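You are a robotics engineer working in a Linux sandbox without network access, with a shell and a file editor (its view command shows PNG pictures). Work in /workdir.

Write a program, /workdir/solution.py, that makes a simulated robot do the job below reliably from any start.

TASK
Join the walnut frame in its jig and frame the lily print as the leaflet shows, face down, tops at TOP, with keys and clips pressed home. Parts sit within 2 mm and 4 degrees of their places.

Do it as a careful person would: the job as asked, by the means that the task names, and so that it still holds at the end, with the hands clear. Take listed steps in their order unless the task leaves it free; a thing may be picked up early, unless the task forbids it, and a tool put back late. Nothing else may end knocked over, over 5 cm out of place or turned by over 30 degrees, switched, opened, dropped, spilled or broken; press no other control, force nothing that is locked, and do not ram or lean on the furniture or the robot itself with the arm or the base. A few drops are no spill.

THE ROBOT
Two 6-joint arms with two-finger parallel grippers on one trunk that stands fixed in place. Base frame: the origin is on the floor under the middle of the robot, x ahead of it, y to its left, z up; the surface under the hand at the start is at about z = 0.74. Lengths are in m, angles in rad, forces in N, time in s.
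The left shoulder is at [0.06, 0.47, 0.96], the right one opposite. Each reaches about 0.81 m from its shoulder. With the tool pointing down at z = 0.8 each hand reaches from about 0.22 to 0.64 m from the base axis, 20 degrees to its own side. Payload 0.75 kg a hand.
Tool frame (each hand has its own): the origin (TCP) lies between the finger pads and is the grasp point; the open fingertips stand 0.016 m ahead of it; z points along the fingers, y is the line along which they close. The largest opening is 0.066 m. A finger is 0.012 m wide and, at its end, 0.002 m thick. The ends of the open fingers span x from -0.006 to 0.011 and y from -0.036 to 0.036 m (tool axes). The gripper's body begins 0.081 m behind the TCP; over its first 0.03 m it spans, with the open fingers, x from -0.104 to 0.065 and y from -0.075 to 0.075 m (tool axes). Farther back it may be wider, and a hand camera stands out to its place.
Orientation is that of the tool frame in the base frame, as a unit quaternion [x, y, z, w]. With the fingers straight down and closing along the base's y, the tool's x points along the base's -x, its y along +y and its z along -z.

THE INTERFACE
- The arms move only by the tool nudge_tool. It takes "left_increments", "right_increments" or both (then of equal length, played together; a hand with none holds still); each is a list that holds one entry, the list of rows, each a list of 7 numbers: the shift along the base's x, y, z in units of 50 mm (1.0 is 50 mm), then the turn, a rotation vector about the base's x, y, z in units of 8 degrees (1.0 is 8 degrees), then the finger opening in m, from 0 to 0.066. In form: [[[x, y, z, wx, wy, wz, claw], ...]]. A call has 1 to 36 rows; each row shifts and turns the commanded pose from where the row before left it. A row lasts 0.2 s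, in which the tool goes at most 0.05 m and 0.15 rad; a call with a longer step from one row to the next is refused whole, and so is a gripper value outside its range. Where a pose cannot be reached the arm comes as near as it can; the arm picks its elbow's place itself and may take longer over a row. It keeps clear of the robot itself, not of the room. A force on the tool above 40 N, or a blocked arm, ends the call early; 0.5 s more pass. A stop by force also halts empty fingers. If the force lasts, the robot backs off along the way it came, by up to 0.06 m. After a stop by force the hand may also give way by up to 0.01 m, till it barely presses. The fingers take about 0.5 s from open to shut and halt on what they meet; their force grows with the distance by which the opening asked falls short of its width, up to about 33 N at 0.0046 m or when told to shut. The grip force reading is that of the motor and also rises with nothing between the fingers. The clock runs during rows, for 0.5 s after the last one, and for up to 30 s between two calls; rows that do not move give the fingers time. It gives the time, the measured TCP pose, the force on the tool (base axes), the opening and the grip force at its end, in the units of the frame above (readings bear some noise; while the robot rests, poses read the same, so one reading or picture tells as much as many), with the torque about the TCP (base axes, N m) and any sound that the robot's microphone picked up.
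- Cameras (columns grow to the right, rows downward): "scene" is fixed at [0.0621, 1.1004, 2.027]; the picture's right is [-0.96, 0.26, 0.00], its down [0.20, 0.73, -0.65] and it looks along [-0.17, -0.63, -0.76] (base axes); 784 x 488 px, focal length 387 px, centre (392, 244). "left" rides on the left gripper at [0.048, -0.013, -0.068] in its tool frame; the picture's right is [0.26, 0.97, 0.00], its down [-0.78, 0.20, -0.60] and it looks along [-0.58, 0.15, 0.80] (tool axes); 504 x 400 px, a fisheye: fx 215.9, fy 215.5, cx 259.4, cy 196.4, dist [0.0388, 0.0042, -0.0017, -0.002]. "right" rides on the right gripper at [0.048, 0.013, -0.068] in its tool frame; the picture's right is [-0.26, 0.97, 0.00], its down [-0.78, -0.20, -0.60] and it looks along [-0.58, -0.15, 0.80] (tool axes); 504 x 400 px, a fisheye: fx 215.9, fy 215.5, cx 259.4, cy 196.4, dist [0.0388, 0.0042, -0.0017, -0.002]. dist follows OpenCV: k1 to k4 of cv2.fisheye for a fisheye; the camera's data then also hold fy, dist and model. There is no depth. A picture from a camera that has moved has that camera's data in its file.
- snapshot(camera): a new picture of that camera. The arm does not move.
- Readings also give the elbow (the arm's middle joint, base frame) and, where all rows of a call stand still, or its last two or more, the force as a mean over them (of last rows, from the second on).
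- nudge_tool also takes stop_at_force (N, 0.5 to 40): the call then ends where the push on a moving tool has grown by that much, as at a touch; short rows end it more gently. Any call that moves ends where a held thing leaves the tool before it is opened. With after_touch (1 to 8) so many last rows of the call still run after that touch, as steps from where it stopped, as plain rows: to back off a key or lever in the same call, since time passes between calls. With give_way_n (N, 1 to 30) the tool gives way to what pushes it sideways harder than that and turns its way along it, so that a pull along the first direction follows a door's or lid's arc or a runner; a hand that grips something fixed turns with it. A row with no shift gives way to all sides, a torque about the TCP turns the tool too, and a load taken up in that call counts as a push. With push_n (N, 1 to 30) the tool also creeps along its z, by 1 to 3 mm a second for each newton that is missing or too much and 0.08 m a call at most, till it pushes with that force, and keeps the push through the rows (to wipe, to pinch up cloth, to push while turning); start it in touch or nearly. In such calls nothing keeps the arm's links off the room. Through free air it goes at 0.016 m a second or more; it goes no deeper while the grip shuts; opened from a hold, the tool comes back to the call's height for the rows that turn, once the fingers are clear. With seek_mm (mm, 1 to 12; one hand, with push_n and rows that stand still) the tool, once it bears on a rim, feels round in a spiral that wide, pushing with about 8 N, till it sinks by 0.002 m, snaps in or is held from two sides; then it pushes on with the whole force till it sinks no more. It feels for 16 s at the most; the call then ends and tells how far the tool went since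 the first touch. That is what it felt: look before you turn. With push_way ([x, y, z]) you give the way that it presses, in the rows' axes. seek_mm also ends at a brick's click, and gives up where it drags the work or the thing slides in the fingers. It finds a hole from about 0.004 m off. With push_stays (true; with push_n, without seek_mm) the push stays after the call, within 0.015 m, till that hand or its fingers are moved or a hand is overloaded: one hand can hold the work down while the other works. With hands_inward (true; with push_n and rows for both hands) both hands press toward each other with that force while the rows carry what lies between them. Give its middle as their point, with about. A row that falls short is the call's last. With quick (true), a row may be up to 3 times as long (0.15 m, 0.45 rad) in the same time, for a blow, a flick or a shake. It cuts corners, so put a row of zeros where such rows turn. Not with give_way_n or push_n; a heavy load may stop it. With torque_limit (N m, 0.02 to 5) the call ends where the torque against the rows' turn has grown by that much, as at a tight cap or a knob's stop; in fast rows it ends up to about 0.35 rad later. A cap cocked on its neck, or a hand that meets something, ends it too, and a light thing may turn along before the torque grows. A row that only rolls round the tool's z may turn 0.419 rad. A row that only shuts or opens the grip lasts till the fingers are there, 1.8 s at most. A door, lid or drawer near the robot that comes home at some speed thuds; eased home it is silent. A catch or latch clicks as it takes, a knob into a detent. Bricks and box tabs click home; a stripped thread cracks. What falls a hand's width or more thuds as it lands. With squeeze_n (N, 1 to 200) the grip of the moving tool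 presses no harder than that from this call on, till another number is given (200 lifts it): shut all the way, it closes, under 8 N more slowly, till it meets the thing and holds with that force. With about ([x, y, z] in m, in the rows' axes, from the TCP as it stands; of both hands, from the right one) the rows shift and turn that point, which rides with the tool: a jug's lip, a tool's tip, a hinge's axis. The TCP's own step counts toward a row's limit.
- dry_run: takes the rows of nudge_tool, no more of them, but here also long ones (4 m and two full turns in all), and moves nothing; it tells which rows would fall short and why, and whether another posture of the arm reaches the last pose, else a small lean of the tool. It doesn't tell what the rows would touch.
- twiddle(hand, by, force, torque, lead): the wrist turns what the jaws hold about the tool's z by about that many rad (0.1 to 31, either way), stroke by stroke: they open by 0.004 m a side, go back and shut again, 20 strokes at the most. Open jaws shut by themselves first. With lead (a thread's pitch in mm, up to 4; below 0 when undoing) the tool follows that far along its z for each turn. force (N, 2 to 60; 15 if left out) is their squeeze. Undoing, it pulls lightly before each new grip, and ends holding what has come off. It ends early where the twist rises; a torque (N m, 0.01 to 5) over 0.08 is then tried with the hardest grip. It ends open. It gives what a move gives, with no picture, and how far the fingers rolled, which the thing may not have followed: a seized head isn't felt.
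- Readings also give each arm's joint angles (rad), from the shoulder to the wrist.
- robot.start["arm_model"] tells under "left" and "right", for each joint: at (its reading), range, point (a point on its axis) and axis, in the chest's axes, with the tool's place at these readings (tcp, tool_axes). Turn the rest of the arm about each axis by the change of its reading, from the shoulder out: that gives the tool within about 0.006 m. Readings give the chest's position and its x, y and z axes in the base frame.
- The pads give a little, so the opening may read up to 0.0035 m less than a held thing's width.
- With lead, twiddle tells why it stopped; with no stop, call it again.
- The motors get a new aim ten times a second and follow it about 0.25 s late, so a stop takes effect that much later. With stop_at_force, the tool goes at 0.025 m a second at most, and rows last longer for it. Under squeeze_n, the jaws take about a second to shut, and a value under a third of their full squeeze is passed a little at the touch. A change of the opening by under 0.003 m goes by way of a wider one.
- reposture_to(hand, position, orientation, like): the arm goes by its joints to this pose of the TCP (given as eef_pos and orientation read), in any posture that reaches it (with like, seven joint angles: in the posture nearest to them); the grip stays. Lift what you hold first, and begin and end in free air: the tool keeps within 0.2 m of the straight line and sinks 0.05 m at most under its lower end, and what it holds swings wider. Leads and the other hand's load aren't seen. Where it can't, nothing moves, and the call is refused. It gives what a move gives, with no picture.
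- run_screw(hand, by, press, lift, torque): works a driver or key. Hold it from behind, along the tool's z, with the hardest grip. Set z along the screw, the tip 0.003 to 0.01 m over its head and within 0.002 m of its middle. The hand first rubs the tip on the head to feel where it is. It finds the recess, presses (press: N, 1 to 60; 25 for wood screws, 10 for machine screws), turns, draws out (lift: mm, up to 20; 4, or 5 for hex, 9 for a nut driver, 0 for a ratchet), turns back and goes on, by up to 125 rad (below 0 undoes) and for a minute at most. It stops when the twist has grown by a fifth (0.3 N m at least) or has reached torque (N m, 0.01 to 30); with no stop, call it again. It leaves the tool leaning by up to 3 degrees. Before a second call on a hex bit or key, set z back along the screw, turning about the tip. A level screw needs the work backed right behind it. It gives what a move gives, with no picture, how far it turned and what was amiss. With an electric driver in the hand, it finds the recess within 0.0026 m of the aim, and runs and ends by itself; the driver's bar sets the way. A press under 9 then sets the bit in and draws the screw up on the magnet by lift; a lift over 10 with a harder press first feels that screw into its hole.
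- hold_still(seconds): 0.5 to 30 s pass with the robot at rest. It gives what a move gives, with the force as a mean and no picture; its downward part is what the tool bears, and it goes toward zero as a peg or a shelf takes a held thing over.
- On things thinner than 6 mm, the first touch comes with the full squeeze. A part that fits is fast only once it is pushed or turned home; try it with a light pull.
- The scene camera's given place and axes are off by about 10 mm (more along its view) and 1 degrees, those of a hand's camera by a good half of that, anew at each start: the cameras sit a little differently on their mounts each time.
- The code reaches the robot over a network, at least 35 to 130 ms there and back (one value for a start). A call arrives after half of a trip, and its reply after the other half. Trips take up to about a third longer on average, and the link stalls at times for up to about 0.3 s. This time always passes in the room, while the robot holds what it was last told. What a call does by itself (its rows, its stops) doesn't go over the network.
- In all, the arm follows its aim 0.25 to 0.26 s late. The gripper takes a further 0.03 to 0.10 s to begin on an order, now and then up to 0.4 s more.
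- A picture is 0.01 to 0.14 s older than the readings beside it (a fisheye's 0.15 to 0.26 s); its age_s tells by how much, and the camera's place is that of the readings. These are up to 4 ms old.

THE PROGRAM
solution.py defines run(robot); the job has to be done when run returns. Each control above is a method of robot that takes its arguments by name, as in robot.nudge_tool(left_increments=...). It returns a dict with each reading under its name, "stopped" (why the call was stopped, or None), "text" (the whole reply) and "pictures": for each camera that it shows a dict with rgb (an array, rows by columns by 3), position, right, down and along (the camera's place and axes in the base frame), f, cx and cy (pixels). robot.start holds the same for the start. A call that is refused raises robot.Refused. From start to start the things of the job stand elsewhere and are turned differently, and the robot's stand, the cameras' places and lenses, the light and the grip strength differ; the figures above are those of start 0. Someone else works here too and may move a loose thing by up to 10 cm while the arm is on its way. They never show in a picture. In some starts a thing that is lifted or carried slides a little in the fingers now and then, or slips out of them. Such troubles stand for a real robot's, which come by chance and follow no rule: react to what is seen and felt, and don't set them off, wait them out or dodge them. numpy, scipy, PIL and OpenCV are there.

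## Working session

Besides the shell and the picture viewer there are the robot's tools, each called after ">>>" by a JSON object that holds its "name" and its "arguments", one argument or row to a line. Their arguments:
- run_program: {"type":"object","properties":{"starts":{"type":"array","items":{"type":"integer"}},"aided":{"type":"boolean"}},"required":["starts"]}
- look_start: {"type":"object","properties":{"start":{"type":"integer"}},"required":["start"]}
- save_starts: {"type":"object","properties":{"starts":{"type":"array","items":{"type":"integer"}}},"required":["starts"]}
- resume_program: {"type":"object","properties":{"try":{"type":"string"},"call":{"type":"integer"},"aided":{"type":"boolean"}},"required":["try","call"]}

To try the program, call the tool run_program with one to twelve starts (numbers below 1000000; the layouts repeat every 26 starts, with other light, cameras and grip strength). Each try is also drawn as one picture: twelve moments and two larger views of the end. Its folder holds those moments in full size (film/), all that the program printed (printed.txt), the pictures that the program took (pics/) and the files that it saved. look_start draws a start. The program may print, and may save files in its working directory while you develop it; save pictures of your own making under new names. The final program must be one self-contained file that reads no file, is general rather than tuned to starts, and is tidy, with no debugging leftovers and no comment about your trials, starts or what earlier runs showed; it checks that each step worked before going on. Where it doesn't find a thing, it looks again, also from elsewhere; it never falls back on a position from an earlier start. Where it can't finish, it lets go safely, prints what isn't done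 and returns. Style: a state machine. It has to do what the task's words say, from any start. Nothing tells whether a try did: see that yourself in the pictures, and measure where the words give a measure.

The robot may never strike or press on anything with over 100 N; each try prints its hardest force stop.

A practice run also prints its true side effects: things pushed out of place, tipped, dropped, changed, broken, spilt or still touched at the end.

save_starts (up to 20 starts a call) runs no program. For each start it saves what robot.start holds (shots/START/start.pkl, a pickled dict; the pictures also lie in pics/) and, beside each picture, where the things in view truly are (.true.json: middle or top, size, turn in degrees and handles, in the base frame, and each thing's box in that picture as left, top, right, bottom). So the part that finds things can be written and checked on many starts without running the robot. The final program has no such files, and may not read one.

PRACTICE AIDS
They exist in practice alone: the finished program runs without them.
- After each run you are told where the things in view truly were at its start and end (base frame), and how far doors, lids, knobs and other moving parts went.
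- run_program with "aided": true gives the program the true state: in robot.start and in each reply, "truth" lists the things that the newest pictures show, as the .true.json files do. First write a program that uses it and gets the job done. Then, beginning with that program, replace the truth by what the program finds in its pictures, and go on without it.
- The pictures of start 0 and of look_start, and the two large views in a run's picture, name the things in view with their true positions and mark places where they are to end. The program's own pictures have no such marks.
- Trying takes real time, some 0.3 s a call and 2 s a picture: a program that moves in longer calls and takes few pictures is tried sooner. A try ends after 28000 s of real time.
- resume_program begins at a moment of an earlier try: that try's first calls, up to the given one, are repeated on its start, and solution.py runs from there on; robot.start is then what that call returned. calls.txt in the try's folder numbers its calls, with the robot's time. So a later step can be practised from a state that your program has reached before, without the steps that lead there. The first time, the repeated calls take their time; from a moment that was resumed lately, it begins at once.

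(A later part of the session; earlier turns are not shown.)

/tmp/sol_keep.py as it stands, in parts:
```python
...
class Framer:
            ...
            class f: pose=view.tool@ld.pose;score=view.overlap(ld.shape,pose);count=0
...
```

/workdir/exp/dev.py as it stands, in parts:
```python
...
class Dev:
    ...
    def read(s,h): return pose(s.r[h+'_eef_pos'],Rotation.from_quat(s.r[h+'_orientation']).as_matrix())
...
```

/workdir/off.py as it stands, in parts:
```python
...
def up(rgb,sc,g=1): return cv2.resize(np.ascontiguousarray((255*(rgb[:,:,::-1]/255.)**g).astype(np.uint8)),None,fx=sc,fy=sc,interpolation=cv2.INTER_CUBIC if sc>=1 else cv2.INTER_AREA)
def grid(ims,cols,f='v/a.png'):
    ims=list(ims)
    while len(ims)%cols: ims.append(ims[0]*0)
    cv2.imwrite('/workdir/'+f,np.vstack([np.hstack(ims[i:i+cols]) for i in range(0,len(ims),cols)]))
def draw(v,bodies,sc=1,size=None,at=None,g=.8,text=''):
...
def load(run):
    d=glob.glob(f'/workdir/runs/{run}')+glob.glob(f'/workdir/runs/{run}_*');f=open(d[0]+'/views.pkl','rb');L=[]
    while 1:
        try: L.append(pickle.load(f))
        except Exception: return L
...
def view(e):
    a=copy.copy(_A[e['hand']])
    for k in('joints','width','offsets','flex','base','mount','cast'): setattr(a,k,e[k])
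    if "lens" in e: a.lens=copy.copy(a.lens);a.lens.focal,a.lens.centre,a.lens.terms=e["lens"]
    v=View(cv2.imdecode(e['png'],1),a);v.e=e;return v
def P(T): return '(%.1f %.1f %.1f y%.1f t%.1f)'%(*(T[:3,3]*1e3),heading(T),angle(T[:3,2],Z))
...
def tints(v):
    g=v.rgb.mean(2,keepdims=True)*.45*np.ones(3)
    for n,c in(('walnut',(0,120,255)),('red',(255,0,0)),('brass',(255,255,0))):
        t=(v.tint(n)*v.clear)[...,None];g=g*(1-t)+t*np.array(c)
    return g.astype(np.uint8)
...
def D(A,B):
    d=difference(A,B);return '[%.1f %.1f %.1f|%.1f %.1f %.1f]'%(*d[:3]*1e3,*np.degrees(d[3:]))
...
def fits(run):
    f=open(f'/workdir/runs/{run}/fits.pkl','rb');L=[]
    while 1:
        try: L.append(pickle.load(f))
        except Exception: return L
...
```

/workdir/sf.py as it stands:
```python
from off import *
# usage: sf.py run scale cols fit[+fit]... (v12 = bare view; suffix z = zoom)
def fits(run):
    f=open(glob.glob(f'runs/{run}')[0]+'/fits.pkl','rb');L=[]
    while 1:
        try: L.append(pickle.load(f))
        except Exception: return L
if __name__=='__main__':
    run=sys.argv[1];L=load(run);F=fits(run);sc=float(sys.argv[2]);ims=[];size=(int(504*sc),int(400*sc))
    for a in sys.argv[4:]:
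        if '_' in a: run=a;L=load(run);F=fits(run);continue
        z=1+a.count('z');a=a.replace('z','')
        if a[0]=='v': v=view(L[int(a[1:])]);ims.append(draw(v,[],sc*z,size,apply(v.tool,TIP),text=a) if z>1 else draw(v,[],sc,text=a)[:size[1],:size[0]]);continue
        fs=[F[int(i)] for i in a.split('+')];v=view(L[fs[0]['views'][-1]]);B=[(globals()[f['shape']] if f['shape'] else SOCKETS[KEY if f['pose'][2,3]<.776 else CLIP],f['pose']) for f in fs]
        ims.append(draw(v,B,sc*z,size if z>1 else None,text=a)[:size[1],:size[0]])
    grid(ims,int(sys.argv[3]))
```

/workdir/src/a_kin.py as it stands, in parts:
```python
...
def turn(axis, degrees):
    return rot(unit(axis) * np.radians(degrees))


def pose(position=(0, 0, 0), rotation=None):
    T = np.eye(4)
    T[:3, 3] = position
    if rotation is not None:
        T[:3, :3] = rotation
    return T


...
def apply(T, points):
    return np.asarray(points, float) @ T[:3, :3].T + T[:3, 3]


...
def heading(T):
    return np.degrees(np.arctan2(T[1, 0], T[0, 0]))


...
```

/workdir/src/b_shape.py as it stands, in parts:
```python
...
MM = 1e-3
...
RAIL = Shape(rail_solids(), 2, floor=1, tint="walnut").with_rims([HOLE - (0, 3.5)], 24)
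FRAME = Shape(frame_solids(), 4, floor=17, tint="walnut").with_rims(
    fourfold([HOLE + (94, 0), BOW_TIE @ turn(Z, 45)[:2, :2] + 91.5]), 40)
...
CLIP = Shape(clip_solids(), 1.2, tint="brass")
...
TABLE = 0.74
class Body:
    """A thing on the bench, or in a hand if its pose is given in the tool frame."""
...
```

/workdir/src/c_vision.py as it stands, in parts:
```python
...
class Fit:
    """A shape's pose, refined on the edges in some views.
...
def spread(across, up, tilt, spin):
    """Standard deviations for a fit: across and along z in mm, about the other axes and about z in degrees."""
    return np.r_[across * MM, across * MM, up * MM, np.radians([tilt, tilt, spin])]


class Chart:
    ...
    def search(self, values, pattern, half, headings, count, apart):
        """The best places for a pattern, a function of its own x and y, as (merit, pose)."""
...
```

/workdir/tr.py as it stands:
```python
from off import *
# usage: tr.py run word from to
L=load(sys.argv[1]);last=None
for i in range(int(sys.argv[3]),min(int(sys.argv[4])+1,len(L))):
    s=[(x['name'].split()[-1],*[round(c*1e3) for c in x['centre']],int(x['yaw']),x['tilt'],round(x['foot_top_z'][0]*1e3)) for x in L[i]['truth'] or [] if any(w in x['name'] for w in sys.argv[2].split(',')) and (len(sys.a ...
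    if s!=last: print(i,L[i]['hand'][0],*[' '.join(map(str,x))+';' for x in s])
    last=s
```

```bash
cd /workdir; awk '$1>=1420 && $1<=1700' runs/031_start1/log.txt | grep -v "TEXT None stops" | cut -c1-230; echo ----; awk '$1>=1270 && $1<=1940' runs/031_start24/log.txt | grep -v "TEXT None stops" | grep -E "PLAN|SETB|grip|feel|FOUND|touch|snap|pick" | cut -c1-170
```

```text
1434 c783 v163   f149 small CLIP 0.63 459 [-8.2 -5.0 -1.1|-98.4 -8.4 8.5]
1434 c783 v163     (482.6 371.3 744.7 y10.5 t98.6) [(0.63, 0.72, 0), (0.65, 0.71, 1), (0.4, 0.63, 15), (0.33, 0.58, 158)]
1434 c783 v163 PLAN CLIP (482.6 371.3 744.7 y10.5 t98.6) left cost 7.51 w 13/23 lean 41>60 seat (467.3 -27.3 787.1 y177.6 t17.0) 2.0s
1443 c786 v164   f150 pick CLIP 0.66 156 [-1.2 -0.1 -0.1|-0.3 -0.1 0.7]
1448 c789 v164   grip 12.9
1458 c793 v165   f151 track_load CLIP 0.77 0 [0.6 0.6 -1.0|-2.1 -0.1 -0.7]
1480 c803 v168   f152 small CLIP 0.63 426 [9.0 -0.9 -0.1|-25.4 3.9 176.3]
1480 c803 v168     (467.2 -28.1 787.0 y178.5 t16.6) [(0.63, 0.72, 0), (0.6, 0.72, 2), (0.4, 0.69, 140), (0.43, 0.65, 47)]
1480 c803 v168 PLAN CLIP (467.2 -28.1 787.0 y178.5 t16.6) right cost 2.83 w 7/23 lean 40>24 seat 13 0.4s
1487 c806 v169   f153 pick CLIP 0.62 147 [0.5 -0.1 0.3|-0.2 0.3 -2.2]
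1492 c809 v169   grip 6.6
1497 c813 v170   f154 track_load CLIP 0.92 0 [-0.2 0.1 0.1|-0.6 -15.6 0.0]
1497 c813 v170   f155 track_jig FRAME 0.55 234 [-0.1 -1.2 0.0|-0.0 -0.0 0.1]
1497 c813 v170   f156 track_socket None 0.76 24 [0.1 0.4 0.0|-0.0 -0.0 -0.0]
1497 c813 v170 SETBACK a part has slid too far in the fingers ['hover', 'plug', 'place']
1502 c818 v171   f157 track_load CLIP 0.9 0 [0.4 0.0 0.3|0.1 1.4 -0.0]
1513 c826 v171   settle 7 [1.  0.3 2. ]
1529 c834 v174   f158 small CLIP 0.61 426 [7.2 0.1 -2.3|-25.8 4.3 175.5]
1529 c834 v174     (465.4 -62.6 786.2 y177.7 t16.9) [(0.61, 0.71, 0), (0.61, 0.71, 0), (0.48, 0.67, 160), (0.49, 0.63, 46)]
1529 c834 v174 PLAN CLIP (465.4 -62.6 786.2 y177.7 t16.9) right cost 2.7 w 7/23 lean 41>24 seat 13 0.4s
1536 c837 v175   f159 pick CLIP 0.64 147 [-0.3 0.1 0.2|-0.3 0.2 -1.4]
1541 c840 v175   grip 7.0
1546 c844 v176   f160 track_load CLIP 0.93 0 [-1.0 0.1 -0.6|0.1 2.9 -0.0]
1546 c844 v176   f161 track_jig FRAME 0.56 241 [-0.2 0.2 0.0|-0.0 -0.0 -0.0]
1546 c844 v176   f162 track_socket None 0.79 24 [0.1 -0.2 0.0|0.0 -0.0 -0.0]
1552 c848 v176   feel True 3 [-0.8 -0.5 3.2|-0.2 0.2 -0.0]
1554 c850 v176 TEXT None heard: snap
1560 c855 v176 TEXT None right hand out of reach, approached as far as the arm can: row 1 (row 1: the arm can't take that pose from this posture; short by 0.0 m and 0.052 rad)
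1560 c855 v176 SETBACK the right arm was stopped on its way ['play', '_pl', 'set_opening']
1566 c860 v177 SETBACK a part is not in the fingers as it should be ['track_load', '_tl2', 'hover']
1566 c860 v177   f163 track_load CLIP 0.19 0 [0.0 0.0 0.0|0.0 0.0 0.0]
1570 c865 v178 SETBACK a part is not in the fingers as it should be ['track_load', '_tl2', 'hover']
1570 c865 v178   f164 track_load CLIP 0.0 0 [0.0 0.0 0.0|0.0 0.0 0.0]
1574 c869 v179 SETBACK a part is not in the fingers as it should be ['track_load', '_tl2', 'hover']
1574 c869 v179   f165 track_load CLIP 0.0 0 [0.0 0.0 0.0|0.0 0.0 0.0]
1599 c885 v182 SETBACK a part is not where it was ['study', 'fetch', 'pick']
1610 c893 v185 FOUND CLIP [[544, -67, 784]]
1621 c899 v188   f166 small CLIP 0.68 424 [8.2 0.5 -4.3|-2.0 -1.3 177.3]
1621 c899 v188     (551.7 -66.0 779.7 y177.3 t1.6) [(0.68, 0.81, 0), (0.46, 0.77, 150), (0.44, 0.78, 168), (0.45, 0.74, 39)]
1621 c899 v188 PLAN CLIP (551.7 -66.0 779.7 y177.3 t1.6) right cost 2.76 w 7/17 lean 25>24 seat 13 0.2s
1628 c902 v189   f167 pick CLIP 0.74 115 [-0.7 -0.0 -0.2|-0.5 -0.1 -0.1]
1636 c908 v189   grip 6.9
1640 c911 v190   f168 track_load CLIP 0.88 0 [0.9 0.0 0.6|-0.0 -0.3 -0.0]
1640 c911 v190   f169 track_jig FRAME 0.27 174 [-3.9 -5.0 -0.0|-0.0 0.0 -0.4]
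1640 c911 v190 SETBACK the jig is not where it was ['track_jig', 'hover', 'plug']
1640 c911 v190 SKIP CLIP
1657 c921 v191   f170 track_jig FRAME 0.62 489 [-2.8 -1.0 -0.2|-0.0 0.0 -1.0]
1677 c936 v192   f171 track_jig FRAME 0.57 527 [-0.6 -7.4 -0.2|0.0 0.0 -1.0]
1680 c937 v192 END 14
----
1290 c714 v135 PLAN CLIP (493.3 436.6 749.0 y91.2 t179.3) left cost 6.04 w 31/47 lean 26>53 seat (436.7 22.3 786.0 y-1.4 t100.0) 0.7s
1295 c717 v136   f133 pick CLIP 0.78 117 [-2.1 -0.2 -0.1|0.0 0.1 -0.1]
1302 c721 v136   grip 29.7
1310 c725 v137 SETBACK a part is not in the fingers as it should be ['track_load', '_tl2', 'hover']
1314 c729 v138 SETBACK a part is not in the fingers as it should be ['track_load', '_tl2', 'hover']
1317 c733 v139 SETBACK a part is not in the fingers as it should be ['track_load', '_tl2', 'hover']
1321 c737 v140 SETBACK a part is not in the fingers as it should be ['track_load', '_tl2', 'hover']
1344 c751 v143 PLAN CLIP (472.5 258.1 751.6 y72.9 t47.6) left cost 5.27 w 13/17 lean 8>56 seat (448.0 -42.4 787.1 y-121.4 t17.0) 3.0s
1351 c754 v144   f139 pick CLIP 0.46 118 [-0.6 1.8 0.2|-0.1 0.0 -3.1]
1367 c766 v144   grip 15.2
1371 c768 v144 SETBACK the fingers did not close on a part as expected ['pick', 'fetch', 'pick']
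1387 c776 v147 PLAN CLIP (471.7 309.5 756.2 y151.6 t2.7) left cost 0.53 w 7/23 lean 9>6 seat 12 0.3s
1391 c779 v148   f141 pick CLIP 0.59 150 [-0.9 0.2 0.8|-0.2 0.3 1.4]
1396 c782 v148   grip 6.8
1411 c790 v149 TEXT None heard: snap
1411 c790 v149   feel True 3 [-0.5 -0.1 0.8|-0.0 0.0 -0.0]
1448 c809 v155 PLAN CLIP (445.8 184.9 756.0 y80.4 t3.0) left cost 0.7 w 7/23 lean 9>6 seat 11 0.4s
1455 c812 v156   f148 pick CLIP 0.59 149 [-0.8 -0.2 -0.1|0.1 0.3 0.4]
1465 c819 v156   grip 6.7
1487 c834 v157   feel True 8 [-1.2 -0.4 1.6|0.1 0.1 -0.2]
1488 c835 v157 TEXT None heard: snap
1525 c854 v163 PLAN CLIP (438.5 23.4 784.8 y0.7 t111.8) right cost 6.11 w 2/8 lean 22>14 seat (435.7 -50.3 786.0 y-1.6 t100.0) 1.9s
1533 c857 v164   f155 pick CLIP 0.54 103 [-1.5 1.0 0.3|-0.1 0.2 -3.5]
1546 c866 v164   grip 1.3
1551 c870 v165 SETBACK a part is not in the fingers as it should be ['track_load', '_tl2', 'hover']
1555 c874 v166 SETBACK a part is not in the fingers as it should be ['track_load', '_tl2', 'hover']
1558 c878 v167 SETBACK a part is not in the fingers as it should be ['track_load', '_tl2', 'hover']
1562 c882 v168 SETBACK a part is not in the fingers as it should be ['track_load', '_tl2', 'hover']
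1594 c898 v171 PLAN CLIP (469.3 259.9 756.1 y74.4 t49.8) left cost 4.86 w 13/29 lean 8>52 seat (448.5 25.8 787.1 y-106.6 t17.0) 3.4s
1601 c901 v172   f161 pick CLIP 0.53 143 [-0.1 0.1 -0.1|0.1 0.2 0.7]
1609 c906 v172   grip 12.8
1648 c922 v176 PLAN CLIP (439.6 28.0 785.1 y-93.8 t98.1) left cost 5.69 w 13/23 lean 44>56 seat (409.8 -25.2 787.1 y88.4 t17.0) 4.3s
1669 c929 v179 PLAN CLIP (439.7 24.1 783.2 y-90.0 t107.4) right cost 5.83 w 2/8 lean 20>14 seat (412.3 -8.2 786.0 y-91.6 t100.0) 3.1s
1682 c933 v180   f165 pick CLIP 0.54 154 [-0.6 2.3 -0.4|-0.2 -0.0 -0.7]
1696 c943 v180   grip 1.2
1719 c955 v184 PLAN CLIP (415.1 -5.4 784.9 y-92.3 t99.9) right cost 5.38 w 13/19 lean 46>56 seat (418.5 -14.5 787.1 y-166.6 t17.0) 3.9s
1729 c958 v185   f168 pick CLIP 0.52 145 [0.4 -1.1 0.5|-0.2 0.1 2.4]
1736 c962 v185   grip 12.6
1773 c982 v189 PLAN CLIP (419.9 -11.5 785.7 y-165.5 t10.1) right cost 0.69 w 7/23 lean 10>0 seat 14 0.4s
1780 c985 v190   f171 pick CLIP 0.57 153 [-1.9 -1.6 -0.0|-0.0 -0.3 0.5]
1788 c990 v190   grip 7.1
1803 c999 v191   feel True 3 [-0.3 0.7 2.1|0.0 -0.2 0.1]
1804 c1000 v191 TEXT None heard: snap
1835 c1018 v197 PLAN CLIP (438.8 -48.2 787.0 y2.7 t100.0) right cost 8.36 w 13/17 lean 60>42 seat 13 3.3s
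1844 c1021 v198   f178 pick CLIP 0.36 131 [-3.6 10.4 0.6|-0.1 -0.2 -2.0]
1844 c1021 v198 SETBACK a part has been moved ['pick', 'fetch', 'pick']
1861 c1030 v201 PLAN CLIP (435.9 -46.8 785.0 y-3.8 t98.3) right cost 8.89 w 13/17 lean 56>42 seat 13 3.2s
1870 c1033 v202   f180 pick CLIP 0.66 144 [-0.5 0.4 0.2|-0.2 0.1 0.6]
1877 c1038 v202   grip 13.1
1897 c1049 v203   feel True 3 [-0.3 -0.2 1.8|-0.1 0.0 0.1]
1899 c1051 v203 TEXT None heard: snap
```

```bash
cd /workdir; cat > t61.py <<'E'
import re,glob,numpy as np
for d in sorted(glob.glob('runs/02[89]_*')+glob.glob('runs/03*_*')):
    L=open(d+'/log.txt').read().split('\n')
    for i,l in enumerate(L):
        m=re.search(r'PLAN CLIP \((\S+) (\S+) (\S+) y(\S+) t(\S+)\) (\w+) cost (\S+) w (\S+) lean (\d+)>(\d+) seat (.*) \S+s$',l)
        if not m: continue
        if float(m[5])<30 and int(m[10])<30: continue
        ev=[]
        for k in L[i+1:]:
            if 'PLAN' in k or 'CHECKPOINT' in k:
                break
            if 'feel' in k: ev.append('feel'+k.split('feel')[1][:9])
            if 'SETBACK' in k: ev.append('!'+k.split("['")[1].split("'")[0])
            if 'track_load CLIP' in k and '[0.0 0.0 0.0|' not in k: ev.append('tl'+k.split('|')[1][:-1])
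            n=re.search(r'     \((\S+) (\S+) (\S+) y(\S+) t(\S+)\)',k)
            if n: ev.append('(%s %s t%s)'%(n[1],n[2],n[5]))
        print(d[5:],l.split()[0],'t',m[5],m[6][0],m[7],m[8],m[9]+'>'+m[10],m[11],*ev[:5])
E
python3 t61.py; python3 sf.py 031_start24 0.8 4 v137zz 139zz v173zz 178zz
```

```text
029_start13 1253 t 98.4 l 5.73 13/19 44>56 (384.7 -78.9 787.1 y72.6 t17.0) tl-2.1 -6.4 2.0 (385.6 -77.7 t16.9)
029_start13 1546 t 97.9 l 5.98 31/37 19>17 (431.1 -33.3 786.0 y-167.3 t100.0) tl5.5 1.2 -0.1 (431.1 -32.1 t100.1)
029_start13 1586 t 100.1 r 6.96 13/29 46>56 (422.2 -63.5 787.1 y-92.3 t17.0) tl-0.6 -13.9 -4.3 (422.1 -61.7 t17.9)
031_start1 1434 t 98.6 l 7.51 13/23 41>60 (467.3 -27.3 787.1 y177.6 t17.0) tl-2.1 -0.1 -0.7 (467.2 -28.1 t16.6)
031_start11 1633 t 109.4 l 6.04 2/8 24>14 (417.9 -42.2 786.0 y88.0 t100.0) !track_load !track_load !track_load !track_load (419.3 -41.1 t99.5)
031_start11 1693 t 99.5 r 6.22 13/19 42>60 (413.0 -60.2 787.1 y-77.0 t17.0) tl3.0 -12.3 -4.0 (414.3 -60.9 t16.4)
031_start12 1075 t 99.7 l 7.51 2/6 24>22 (423.3 -93.5 786.0 y73.6 t100.0) tl2.0 -0.7 0.4 (423.1 -94.3 t98.6)
031_start12 1128 t 98.6 r 4.9 13/19 49>52 (425.4 -111.5 787.1 y-106.4 t17.0) tl-3.2 -10.9 -3.5 (423.6 -111.8 t16.0)
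031_start12 1234 t 2.8 l 3.88 7/17 18>35 (425.3 -92.2 787.1 y103.7 t17.0) tl-3.3 -0.8 0.0 (425.7 -92.5 t16.5)
031_start12 1360 t 99.2 r 6.13 13/19 41>60 (430.0 -120.3 787.1 y178.6 t17.0) (374.7 54.4 t99.4)
031_start12 1378 t 99.4 r 6.15 13/23 41>60 (430.0 -120.3 787.1 y178.6 t17.0) tl26.1 -0.7 7.8 (431.7 -119.3 t17.9)
031_start18 1074 t 98.1 l 5.36 13/23 48>52 (409.4 -69.4 787.1 y14.2 t17.0) !track_load tl-14.5 0.2 0.0 feel True 4 [ !play !track_load
031_start18 1156 t 45.5 l 1.99 7/23 22>24 11 tl0.0 0.5 -0.0 feel False 18 tl-0.0 -0.1 -0.0 feel False 18 tl0.0 1.1 -0.0
031_start2 1282 t 100.2 l 8.17 2/6 14>14 (453.7 -20.5 786.0 y-91.7 t100.0) !track_load !track_load !track_load !track_load !study
031_start2 1372 t 99.6 r 5.18 13/17 46>56 (458.8 -61.8 787.1 y-166.7 t17.0) !track_load !track_load tl2.1 -9.0 2.8 (466.6 -67.2 t98.6)
031_start2 1436 t 98.6 r 4.61 31/37 2>1 (440.7 -98.8 786.0 y13.3 t100.0) tl-0.6 -0.2 0.0
031_start24 1290 t 179.3 l 6.04 31/47 26>53 (436.7 22.3 786.0 y-1.4 t100.0) !track_load !track_load !track_load !track_load (472.5 258.1 t47.6)
031_start24 1344 t 47.6 l 5.27 13/17 8>56 (448.0 -42.4 787.1 y-121.4 t17.0) !pick (471.7 309.5 t2.7)
031_start24 1525 t 111.8 r 6.11 2/8 22>14 (435.7 -50.3 786.0 y-1.6 t100.0) !track_load !track_load !track_load !track_load (469.3 259.9 t49.8)
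031_start24 1594 t 49.8 l 4.86 13/29 8>52 (448.5 25.8 787.1 y-106.6 t17.0) tl-5.5 -18.5 -5.8 (439.6 28.0 t98.1)
031_start24 1648 t 98.1 l 5.69 13/23 44>56 (409.8 -25.2 787.1 y88.4 t17.0) (439.7 24.1 t107.4)
031_start24 1669 t 107.4 r 5.83 2/8 20>14 (412.3 -8.2 786.0 y-91.6 t100.0) tl1.7 -0.1 0.3 (415.1 -5.4 t99.9)
031_start24 1719 t 99.9 r 5.38 13/19 46>56 (418.5 -14.5 787.1 y-166.6 t17.0) tl13.2 3.1 4.2 (419.9 -11.5 t10.1)
031_start24 1835 t 100.0 r 8.36 13/17 60>42 13 !pick (435.9 -46.8 t98.3)
031_start24 1861 t 98.3 r 8.89 13/17 56>42 13 tl-0.3 0.0 0.0 feel True 3 [
031_start3 1127 t 100.3 l 5.73 31/41 17>17 (410.1 -33.8 786.0 y14.2 t100.0) tl-0.7 -0.2 0.2 (412.6 -29.7 t98.0)
031_start3 1173 t 98.0 r 4.91 13/19 44>56 (426.7 -66.6 787.1 y-165.8 t17.0) tl11.1 2.8 3.5 (428.1 -67.2 t17.2)
031_start3 1451 t 98.7 l 8.59 13/17 49>52 (419.7 -43.0 787.1 y88.8 t17.0) (426.7 -25.1 t101.4)
031_start3 1470 t 101.4 l 8.75 13/17 51>52 (419.7 -43.0 787.1 y88.8 t17.0) tl-0.0 2.4 -0.7 (419.5 -42.1 t16.8)
031_start6 1631 t 40.0 r 1.76 13/29 23>18 14 tl0.1 -2.2 -0.2 feel True 6 [ (452.9 -105.0 t0.7)
031_start6 1870 t 76.9 l 5.49 13/19 60>30 11 (335.3 1.5 t97.4)
031_start6 1887 t 97.4 r 5.26 31/35 9>10 (462.8 -41.5 786.0 y-166.6 t100.0) tl3.7 0.9 0.0
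```

View /workdir/v/a.png

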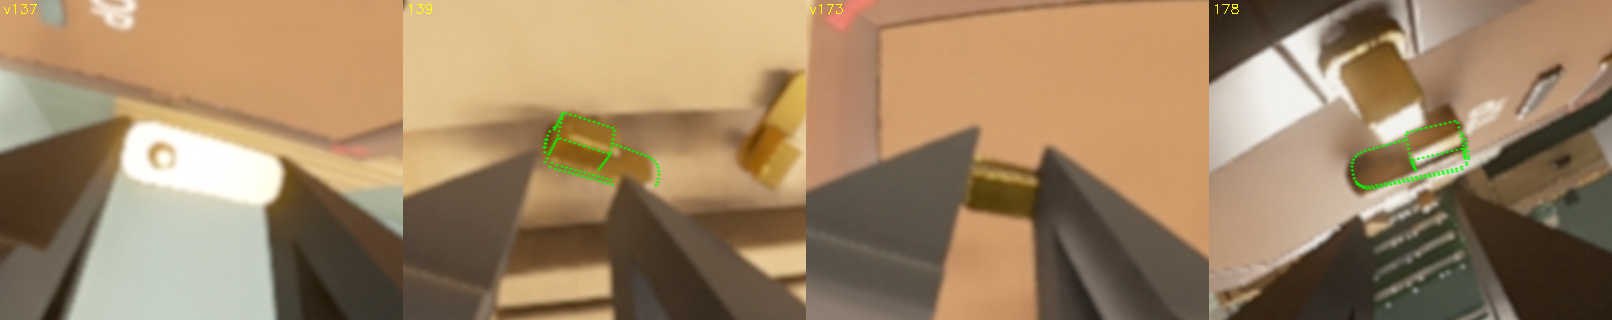

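```bash
cd /workdir; awk '$1>=335 && $1<=520' runs/031_start20/log.txt | grep -v "TEXT None stops" | cut -c1-200; grep -E "^(feel|push|settle)" runs/031_start20/res.txt | awk '$1=="feel"||$1=="push"' | head -12; python3 tr.py 031_start20 key,jig 48 62 | cut -c1-250
```

```text
 339 c202 v59   misfit [0.3 -1.6 0.3|-0.3 0.4 0.1]
 346 c206 v60   f71 track_jig FRAME 0.72 668 [-0.1 -1.0 0.0|-0.0 -0.0 0.2]
 346 c206 v60   f72 check_rail RAIL 0.7 306 [0.5 0.0 -0.0|-0.0 -0.0 -0.2]
 347 c207 v60 CHECKPOINT 4 207
 365 c214 v63   f73 small KEY 0.75 301 [-1.4 0.6 -1.8|-0.6 -0.1 50.0]
 365 c214 v63     (332.7 376.8 748.2 y50.0 t0.6) [(0.75, 0.9, 0), (0.75, 0.9, 0), (0.73, 0.9, 0), (0.71, 0.9, 0)]
 365 c214 v63 PLAN KEY (332.7 376.8 748.2 y50.0 t0.6) left cost 1.83 w 18/22 lean 5>6 seat 4 0.2s
 373 c217 v64   f74 pick KEY 0.73 115 [-0.5 -0.3 0.2|0.4 0.5 -0.0]
 379 c221 v64   grip 17.0
 389 c225 v65   f75 track_load KEY 0.92 0 [0.2 0.0 0.1|0.2 0.2 -0.0]
 389 c225 v65   f76 track_jig FRAME 0.6 190 [0.6 -0.3 -0.1|0.0 0.0 -0.1]
 389 c225 v65   f77 track_socket None 0.59 64 [0.0 0.1 0.0|-0.0 0.0 0.1]
 395 c229 v65   feel True 3 [-0.4 0.6 2.5|0.1 0.1 0.1]
 404 c236 v66   f78 track_jig FRAME 0.45 517 [-5.7 7.7 0.1|-0.0 -0.0 -0.1]
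 404 c236 v66 SETBACK a part is not home ['secure', 'secure', 'w']
 422 c245 v69   f79 small KEY 0.34 323 [7.9 -6.5 6.9|-59.3 149.0 19.8]
 422 c245 v69     (335.7 26.7 779.0 y-137.9 t156.9) [(0.34, 0.57, 0), (0.31, 0.57, 146), (0.36, 0.53, 75), (0.35, 0.53, 75)]
 422 c245 v69 SETBACK a part is not where it was ['study', 'fetch', 'pick']
 433 c253 v72 FOUND KEY [[304, 223, 761], [272, 270, 751], [263, 182, 751], [303, -71, 764]]
 451 c260 v75   f80 small KEY 0.74 320 [-0.8 -0.0 -1.3|-0.3 0.4 21.0]
 451 c260 v75     (303.1 222.5 759.4 y21.0 t0.5) [(0.74, 0.89, 0), (0.74, 0.88, 0), (0.59, 0.88, 180), (0.59, 0.88, 179)]
 451 c260 v75 PLAN KEY (303.1 222.5 759.4 y21.0 t0.5) left cost 0.5 w 18/34 lean 6>6 seat 4 0.2s
 455 c263 v76   f81 pick KEY 0.69 95 [0.0 0.1 0.2|-0.1 0.2 -0.3]
 460 c266 v76   grip 17.3
 466 c270 v77   f82 track_load KEY 0.72 0 [-0.5 0.7 0.2|-0.2 -0.2 -0.1]
 466 c270 v77   f83 track_jig FRAME 0.6 152 [5.8 -7.3 -0.1|-0.0 0.0 -0.4]
 466 c270 v77   f84 track_socket None 0.74 32 [0.7 -0.9 -0.0|-0.0 0.0 0.0]
 472 c274 v77 TEXT None heard: snap
 496 c294 v77   feel False 22 [-0.9 -1.4 7.2|-0.2 -0.1 -0.2]
 499 c297 v78   f85 track_load KEY 0.78 0 [0.1 0.1 -0.0|0.6 0.5 -0.1]
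 499 c297 v78   f86 track_jig FRAME 0.6 166 [0.2 -1.3 -0.1|0.0 0.0 -0.1]
 499 c297 v78   f87 track_socket None 0.58 64 [-0.8 0.9 0.0|-0.0 -0.0 0.0]
feel 227 [-0.2 1.0 6.8|0.2 -0.0 -0.1] [0. 0.] [ 2.  -2.5 -2.7]
feel 228 [-0.3 -0.5 4.9|-0.1 -0.1 -0.1] [0. 0.] [ 1.6 -1.6 -1.9]
feel 229 [-0.4 0.6 2.5|0.1 0.1 0.1] [0. 0.] [ 3.2 -4.1 -1.4]
push 230 [0.1 -0.2 1.6|-0.0 -0.1 -0.1] 0.0 [ 1.1 -1.3  3.7]
push 231 [0.2 -0.4 1.3|-0.1 -0.2 -0.1] 1.7 [-2.6  4.2  7. ]
push 232 [0.2 -0.4 1.2|-0.2 -0.0 -0.1] 3.0 [-5.  10.   8.1]
feel 273 [0.1 -0.6 8.6|-0.1 -0.1 -0.0] [0. 0.] [ 1.3 -2.1 -0.5]
feel 274 [-0.7 0.9 7.6|0.2 0.1 -0.0] [0. 0.] [-3.6  6.3 -1.8]
feel 275 [0.8 -0.4 7.5|-0.2 -0.2 -0.1] [0. 0.] [  8.9 -14.6   2.7]
feel 276 [0.1 0.2 7.7|0.0 0.0 -0.0] [0. 0.] [-0.2 -0.1  0.6]
feel 277 [0.3 -0.1 8.9|0.0 0.1 -0.0] [0. 0.] [-3.7  4.2  0.2]
feel 278 [3.0 -1.2 12.1|-0.3 -0.2 0.2] [1.1 0. ] [  7.8 -10.1  -1. ]
48 r key 338 375 748 4 0 740; key 275 269 748 97 0 740; key 307 221 759 156 0 751; key 265 181 748 128 0 740;
50 r key 338 375 748 4 0 740; key 275 269 748 97 0 740; key 307 221 759 156 0 751; key 265 181 748 128 0 740; jig 425 -70 755 -91 0 740;
54 r key 338 375 748 4 0 740; key 275 269 748 97 0 740; key 307 221 759 156 0 751; key 265 181 748 128 0 740;
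57 r key 338 375 748 4 0 740; key 275 269 748 97 0 740; key 307 221 759 156 0 751; key 265 181 748 128 0 740; jig 425 -70 755 -91 0 740;
61 l key 338 375 748 4 0 740; key 275 269 748 97 0 740; key 307 221 759 156 0 751; key 265 181 748 128 0 740;
```

```bash
cd /workdir; cat > t62.py <<'E'
from off import *
run='031_start20';L=load(run);F=fits(run);f=F[78];v=view(L[66]);H=[Body(globals()[n],T) for n,T in f['hiders']]
g=Fit(FRAME,f['guess'],[v],spread(10,.1,1e-3,4),(7,5,4,3,2,1.5,1.5),H,FRAME.tint);print(g.score,g.count,D(g.pose,f['guess']))
h=Fit(FRAME,f['guess'],[v],spread(10,.1,1e-3,4),(3,2,1.5,1.5),H,FRAME.tint);print(h.score,h.count,D(h.pose,f['guess']))
grid([draw(v,[(FRAME,f['pose'])],1.1),draw(v,[(FRAME,g.pose)],1.1),up(tints(v),1.1)],3)
E
python3 t62.py; grep -h "track_jig FRAME" runs/031_start20/log.txt | awk '{print $7}' | tr '\n' ' '
```

```text
0.3314182599903614 486 [0.0 0.6 -0.2|0.0 0.0 0.3]
0.32658372581073464 486 [0.0 0.6 -0.2|0.0 0.0 0.3]
0.72 0.6 0.45 0.6 0.6 0.59 0.54 0.59 0.59 0.72 0.67 0.48 0.49 0.51 0.54 0.54 0.5 0.5 0.56 0.7 0.66 0.7 0.56 0.6 0.53 0.61 0.64 0.73 0.73 0.65 0.67 0.64 
```

View /workdir/v/a.png

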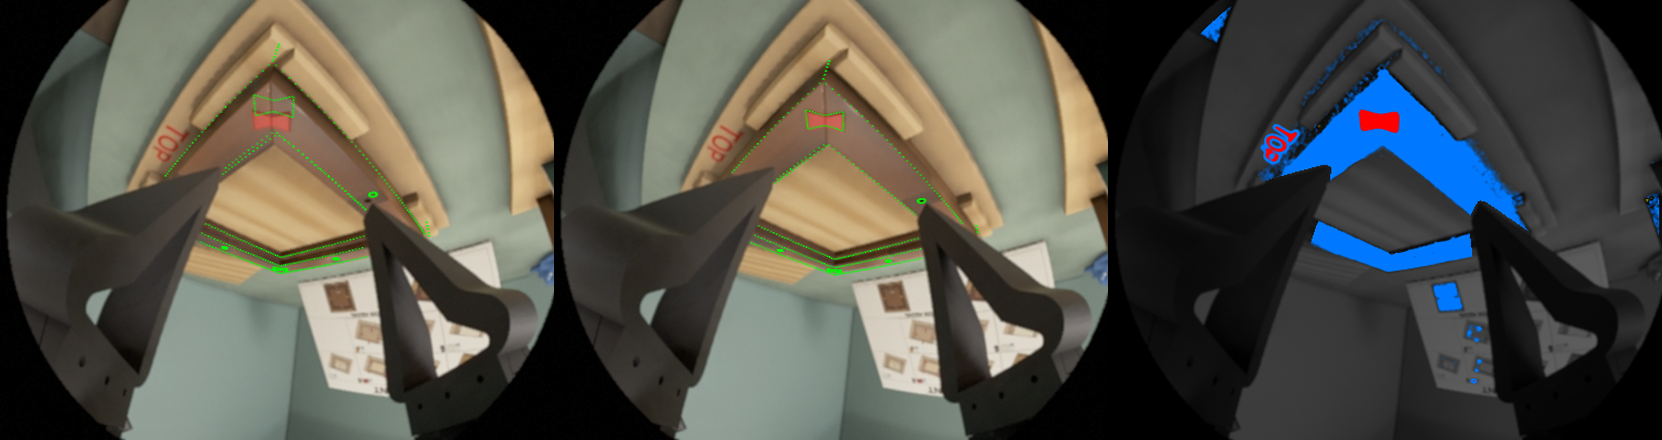

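```bash
cd /workdir; cat > t63.py <<'E'
import re,glob,numpy as np
S=[]
for d in sorted(glob.glob('runs/02[89]_*')+glob.glob('runs/03*_*')):
    L=[l for l in open(d+'/log.txt') if 'track_jig' in l and 'SETBACK' not in l]
    R=[(l.split()[0],l.split()[3],l.split()[5],float(l.split()[6]),int(l.split()[7]),np.array(re.split('[ |]',l.split('[')[1].split(']')[0]),float)) for l in L]
    for i,r in enumerate(R):
        S.append((r[3],np.hypot(*r[5][:2])))
        if r[3]<.45 or (np.hypot(*r[5][:2])>5 and r[2]=='FRAME' and i<len(R)-2): print(d[5:],*r[:5],r[5][[0,1,5]],'next',R[i+1][3] if i+1<len(R) else '',R[i+1][5][[0,1,5]] if i+1<len(R) else '')
S=np.array(S);print(len(S),np.percentile(S[:,0],[1,5,25,50]),np.percentile(S[:,1],[50,90,99]))
E
python3 t63.py
```

```text
028_start0 583 f126 FRAME 0.43 283 [-2.9 -1.4 -0. ] next 0.73 [1.5 0.3 0.4]
029_start0 168 f53 JIG 0.19 129 [ 2.8  0.9 -0.5] next 0.3 [-7.2 -0.3  0.1]
029_start0 174 f54 JIG 0.3 315 [-7.2 -0.3  0.1] next 0.69 [0.6 0.  0. ]
029_start1 1600 f187 FRAME 0.27 528 [14.7  5.4 -0.4] next 0.58 [-7.5 -0.5 -0.1]
029_start1 1600 f191 FRAME 0.58 570 [-7.5 -0.5 -0.1] next 0.43 [-2.3 10.8 -2.2]
029_start1 1618 f192 FRAME 0.43 505 [-2.3 10.8 -2.2] next 0.63 [-7.3  0.5 -0.5]
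029_start11 1380 f172 FRAME 0.4 249 [-1.2  2.9 -0.1] next 0.69 [ 0.7 -2.  -0.1]
029_start11 1677 f194 FRAME 0.38 513 [8.3 7.6 0.4] next 0.65 [-3.2  3.   1. ]
029_start13 1749 f201 FRAME 0.37 479 [7.5 6.5 0.3] next 0.66 [-5.3  3.5  0. ]
029_start2 2199 f166 FRAME 0.28 779 [9.6 7.4 1.7] next 0.63 [-0.7 -0.4  0.1]
029_start2 2217 f171 FRAME 0.35 761 [ 6.2 11.6 -0.9] next 0.62 [-7.6 -1.1 -0.5]
031_start1 1640 f169 FRAME 0.27 174 [-3.9 -5.  -0.4] next 0.62 [-2.8 -1.  -1. ]
031_start20 404 f78 FRAME 0.45 517 [-5.7  7.7 -0.1] next 0.6 [ 5.8 -7.3 -0.4]
031_start20 466 f83 FRAME 0.6 152 [ 5.8 -7.3 -0.4] next 0.6 [ 0.2 -1.3 -0.1]
031_start24 578 f88 FRAME 0.43 507 [ 0.6 -1.2  0.2] next 0.74 [-0.7  2.4  0.1]
031_start3 378 f79 FRAME 0.44 575 [0.4 0.6 0.2] next 0.74 [-1.4 -0.9  0.2]
031_start3 728 f104 FRAME 0.54 182 [ 5.2  2.8 -0.1] next 0.78 [-1.3 -0.8 -0. ]
031_start6 488 f81 FRAME 0.43 508 [ 0.8 -1.2  0. ] next 0.76 [-1.  -0.4 -0.1]
803 [0.4006 0.54   0.65   0.7   ] [0.98488578 2.74298485 9.92390891]
```

```bash
cd /workdir; awk '$1>=310' runs/031_start8/log.txt | grep -v "TEXT None stops" | grep -E "PLAN|SETB|grip|FOUND|pick|TEXT" | cut -c1-190; echo; awk '$1>=100' runs/031_start22/log.txt | grep -v "TEXT None stops" | grep -E "PLAN|SETB|grip|FOUND|pick|TEXT|settle" | cut -c1-190
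```

```text
 326 c186 v54 NOPLAN RAIL (499.8 -541.2 765.6 y1.7 t173.0)
 326 c186 v54 SETBACK there is no way to take hold of a part ['fetch', 'pick', 'run']
 334 c192 v56 NOPLAN RAIL (500.7 -540.2 767.0 y1.2 t175.3)
 334 c192 v56 SETBACK there is no way to take hold of a part ['fetch', 'pick', 'run']
 344 c200 v59 FOUND RAIL [[517, -533, 754]]
 352 c204 v61 PLAN RAIL (519.7 -520.6 762.7 y-178.5 t108.0) right cost 3.63 w 24/40 lean 18>48 seat (569.1 -401.3 760.3 y-130.5 t42.4) 2.9s
 361 c207 v62   f81 pick RAIL 0.66 103 [-1.2 -1.0 -0.7|0.1 0.8 -0.1]
 367 c210 v62   grip 26.7
 370 c212 v62 SETBACK the fingers did not close on a part as expected ['pick', 'fetch', 'pick']
 379 c219 v64 NOPLAN RAIL (523.8 -520.8 764.0 y-178.4 t116.9)
 399 c231 v64 SETBACK there is no way to take hold of a part ['fetch', 'pick', 'run']
 408 c238 v66 SETBACK a part is not where it was ['study', 'fetch', 'pick']
 418 c246 v69 FOUND RAIL [[501, -538, 755]]
 426 c250 v71 NOPLAN RAIL (500.4 -539.0 767.4 y0.6 t175.7)
 426 c250 v71 SETBACK there is no way to take hold of a part ['fetch', 'pick', 'run']
 434 c256 v73 NOPLAN RAIL (500.0 -539.5 766.6 y0.9 t173.9)
 434 c256 v73 SETBACK there is no way to take hold of a part ['fetch', 'pick', 'run']
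 444 c264 v76 FOUND RAIL [[509, -536, 759]]
 452 c268 v78 PLAN RAIL (506.8 -523.9 761.4 y-179.2 t87.5) right cost 3.53 w 24/40 lean 5>48 seat (569.1 -401.3 760.3 y-130.5 t42.4) 3.3s
 459 c271 v79   f101 pick RAIL 0.61 103 [-0.1 1.4 -0.2|-0.0 0.1 0.0]
 467 c276 v79   grip 0.1
 470 c278 v79 SETBACK the fingers did not close on a part as expected ['pick', 'fetch', 'pick']
 477 c284 v81 PLAN RAIL (508.7 -548.1 776.7 y-1.8 t105.7) right cost 3.62 w 24/40 lean 16>48 seat (567.7 -394.5 760.3 y-25.5 t42.0) 3.0s
 484 c287 v82   f103 pick RAIL 0.63 230 [-0.0 0.4 -0.1|-0.4 0.0 0.1]
 489 c290 v82   grip 0.1
 492 c292 v82 SETBACK the fingers did not close on a part as expected ['pick', 'fetch', 'pick']
 510 c304 v83 TEXT stopped in row 2 (right hand): the force on the tool passed its limit at 40 N (the readings are from after the stop); the commanded pose is now the measured one stops so f
 510 c304 v83 SETBACK the right arm was stopped on its way ['play', '_pl', 'push']

 109 c58 v26 FOUND KEY [[416, 321, 759], [367, 346, 749], [416, 271, 759], [353, 221, 750]]
 109 c58 v26 FOUND CLIP [[474, 270, 759], [504, 318, 762], [507, 202, 757], [461, 452, 748]]
 120 c64 v28 PLAN RAIL (517.9 -461.5 743.8 y-173.9 t19.1) right cost 2.62 w 34/44 lean 24>12 seat 0 0.3s
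 128 c67 v29   f46 pick RAIL 0.08 338 [2.9 6.0 0.1|-0.2 -0.0 0.7]
 128 c67 v29 SETBACK a part has been moved ['pick', 'fetch', 'pick']
 140 c74 v31 PLAN RAIL (477.8 -357.4 748.7 y-0.9 t0.8) right cost 1.56 w 34/50 lean 18>18 seat 0 0.2s
 144 c77 v32   f48 pick RAIL 0.65 345 [-2.0 -0.8 -0.4|-1.1 0.3 -0.0]
 150 c80 v32   grip 33.4
 199 c114 v37   settle 6 [0.8 0.2 2.1]
 215 c124 v41 PLAN RAIL (480.2 -225.6 754.7 y179.2 t102.7) right cost 11.81 w 24/40 lean 13>48 seat (441.3 -44.1 774.8 y-91.8 t42.0) 1.8s
 220 c127 v42   f56 pick RAIL 0.76 106 [-1.3 -1.0 -0.6|0.1 0.7 -0.2]
 232 c136 v42   settle 7 [1.5 1.4 1.8]
 233 c137 v42   grip 29.3
 236 c139 v42 SETBACK the fingers did not close on a part as expected ['pick', 'fetch', 'pick']
 243 c145 v44 PLAN RAIL (479.3 -287.1 754.1 y179.4 t99.8) right cost 11.76 w 24/40 lean 10>48 seat (441.3 -44.1 774.8 y-91.8 t42.0) 3.2s
 249 c148 v45   f58 pick RAIL 0.72 106 [-1.1 -0.2 -0.5|0.1 0.6 -0.1]
 261 c157 v45   settle 7 [1.2 3.2 1.6]
 263 c158 v45   grip 27.6
 266 c160 v45 SETBACK the fingers did not close on a part as expected ['pick', 'fetch', 'pick']
 273 c166 v47 SETBACK a part is not where it was ['study', 'fetch', 'pick']
 282 c174 v50 FOUND RAIL [[479, -238, 751], [478, -299, 752], [476, -528, 749]]
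 290 c178 v52 PLAN RAIL (473.6 -223.2 758.4 y179.0 t105.0) right cost 11.79 w 24/40 lean 15>48 seat (441.3 -44.1 774.8 y-91.8 t42.0) 3.4s
 297 c181 v53   f68 pick RAIL 0.72 106 [-1.2 -0.4 -0.6|0.1 0.7 0.2]
 302 c184 v53   grip 29.1
 305 c186 v53 SETBACK the fingers did not close on a part as expected ['pick', 'fetch', 'pick']
 312 c192 v55 PLAN RAIL (480.0 -283.6 752.2 y179.5 t102.6) right cost 11.85 w 24/34 lean 13>47 seat (431.6 -363.1 760.9 y-45.8 t42.8) 3.7s
 318 c195 v56   f70 pick RAIL 0.76 106 [-1.3 -0.9 -0.6|0.1 0.7 -0.2]
 330 c204 v56   settle 7 [3.3 1.  4.9]
 332 c205 v56   grip 29.0
 334 c207 v56 SETBACK the fingers did not close on a part as expected ['pick', 'fetch', 'pick']
 339 c211 v57 NOPLAN RAIL (473.0 -529.0 760.6 y1.0 t178.0)
 339 c211 v57 SETBACK there is no way to take hold of a part ['fetch', 'pick', 'run']
 347 c217 v59 PLAN RAIL (477.6 -224.1 755.9 y179.2 t103.4) right cost 11.76 w 24/40 lean 13>47 seat (431.1 -403.1 761.0 y-45.8 t42.8) 3.5s
 354 c220 v60   f73 pick RAIL 0.75 106 [-0.3 -0.9 -0.2|0.1 0.2 -0.0]
 358 c223 v60   grip 29.2
 362 c225 v60 SETBACK the fingers did not close on a part as expected ['pick', 'fetch', 'pick']
 368 c231 v62 PLAN RAIL (480.2 -283.2 752.7 y179.0 t102.1) right cost 11.81 w 24/34 lean 12>47 seat (431.6 -363.1 760.9 y-45.8 t42.8) 3.8s
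 375 c234 v63   f75 pick RAIL 0.74 106 [-1.2 -0.9 -0.5|0.1 0.7 -0.2]
 387 c243 v63   settle 7 [3.3 0.7 4.3]
 388 c244 v63   grip 29.3
 392 c246 v63 SETBACK the fingers did not close on a part as expected ['pick', 'fetch', 'pick']
 396 c250 v64 NOPLAN RAIL (473.2 -528.7 759.9 y1.3 t178.0)
 396 c250 v64 SETBACK there is no way to take hold of a part ['fetch', 'pick', 'run']
```

```bash
cd /workdir; cat > t64.py <<'E'
from off import *
ims=[]
for run,t in (('031_start22',215),('031_start22',339),('031_start8',326)):
    L=load(run);F=[f for f in fits(run) if f['who']=='study' and f['shape']=='RAIL'];f=min(F,key=lambda f:abs(L[f['views'][-1]]['t']-t));V=[view(L[i]) for i in f['views']]
    R=[]
    for spin in(0,180):
        T=f['guess'];mid=apply(T,RAIL.middle);T=pose([mid[0],mid[1],TABLE+.019],turn(Z,heading(T)+spin))@pose(-RAIL.middle)
        g=Fit(RAIL,T,V,spread(10,10,10,5),(6,4,3,2,1.5,1.5),tint='walnut',slack=MM);R.append(g);print(run,spin,P(g.pose),round(g.score,2),g.count,'| chosen',P(f['pose']),round(f['score'],2),'guess',P(f['guess']),apply(f['pose'],RAIL.vertices)[:,2].min().round(4))
    g=max(R,key=lambda g:g.score)
    for v in V: ims+=[draw(v,[(RAIL,f['pose'])],1.5,(400,300)),draw(v,[(RAIL,g.pose)],1.5,(400,300))]
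grid(ims,4)
E
python3 t64.py;  python3 tr.py 031_start22 rail 40 41 | cut -c1-250;python3 tr.py 031_start8 rail 53 54 | cut -c1-250
```

```text
031_start22 0 (479.6 -236.8 748.7 y-0.9 t1.4) 0.62 713 | chosen (480.2 -225.6 754.7 y179.2 t102.7) 0.87 guess (479.2 -237.5 747.7 y-0.7 t1.9) 0.7337
031_start22 180 (479.2 -243.6 743.5 y179.3 t26.0) 0.4 711 | chosen (480.2 -225.6 754.7 y179.2 t102.7) 0.87 guess (479.2 -237.5 747.7 y-0.7 t1.9) 0.7337
031_start22 0 (477.6 -521.5 748.4 y-0.2 t15.5) 0.31 370 | chosen (473.0 -529.0 760.6 y1.0 t178.0) 0.92 guess (476.7 -526.6 761.4 y0.1 t174.9) 0.736
031_start22 180 (473.2 -528.2 736.9 y-178.9 t1.3) 0.66 394 | chosen (473.0 -529.0 760.6 y1.0 t178.0) 0.92 guess (476.7 -526.6 761.4 y0.1 t174.9) 0.736
031_start8 0 (501.5 -539.0 744.3 y2.5 t5.7) 0.21 742 | chosen (499.8 -541.2 765.6 y1.7 t173.0) 0.79 guess (500.8 -541.6 766.6 y1.7 t173.9) 0.7343
031_start8 180 (501.8 -538.6 743.6 y-178.7 t5.5) 0.64 659 | chosen (499.8 -541.2 765.6 y1.7 t173.0) 0.79 guess (500.8 -541.6 766.6 y1.7 t173.9) 0.7343
40 r rail 486 -232 763 -1 0 751; rail 486 -292 763 -1 0 751; rail 351 -39 772 -91 3 756; rail 484 -522 752 -179 0 740;
53 r rail 433 25 768 178 1 755; rail 521 -69 769 88 1 757; rail 340 -63 767 -92 1 755; rail 512 -534 758 -178 5 738;
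```

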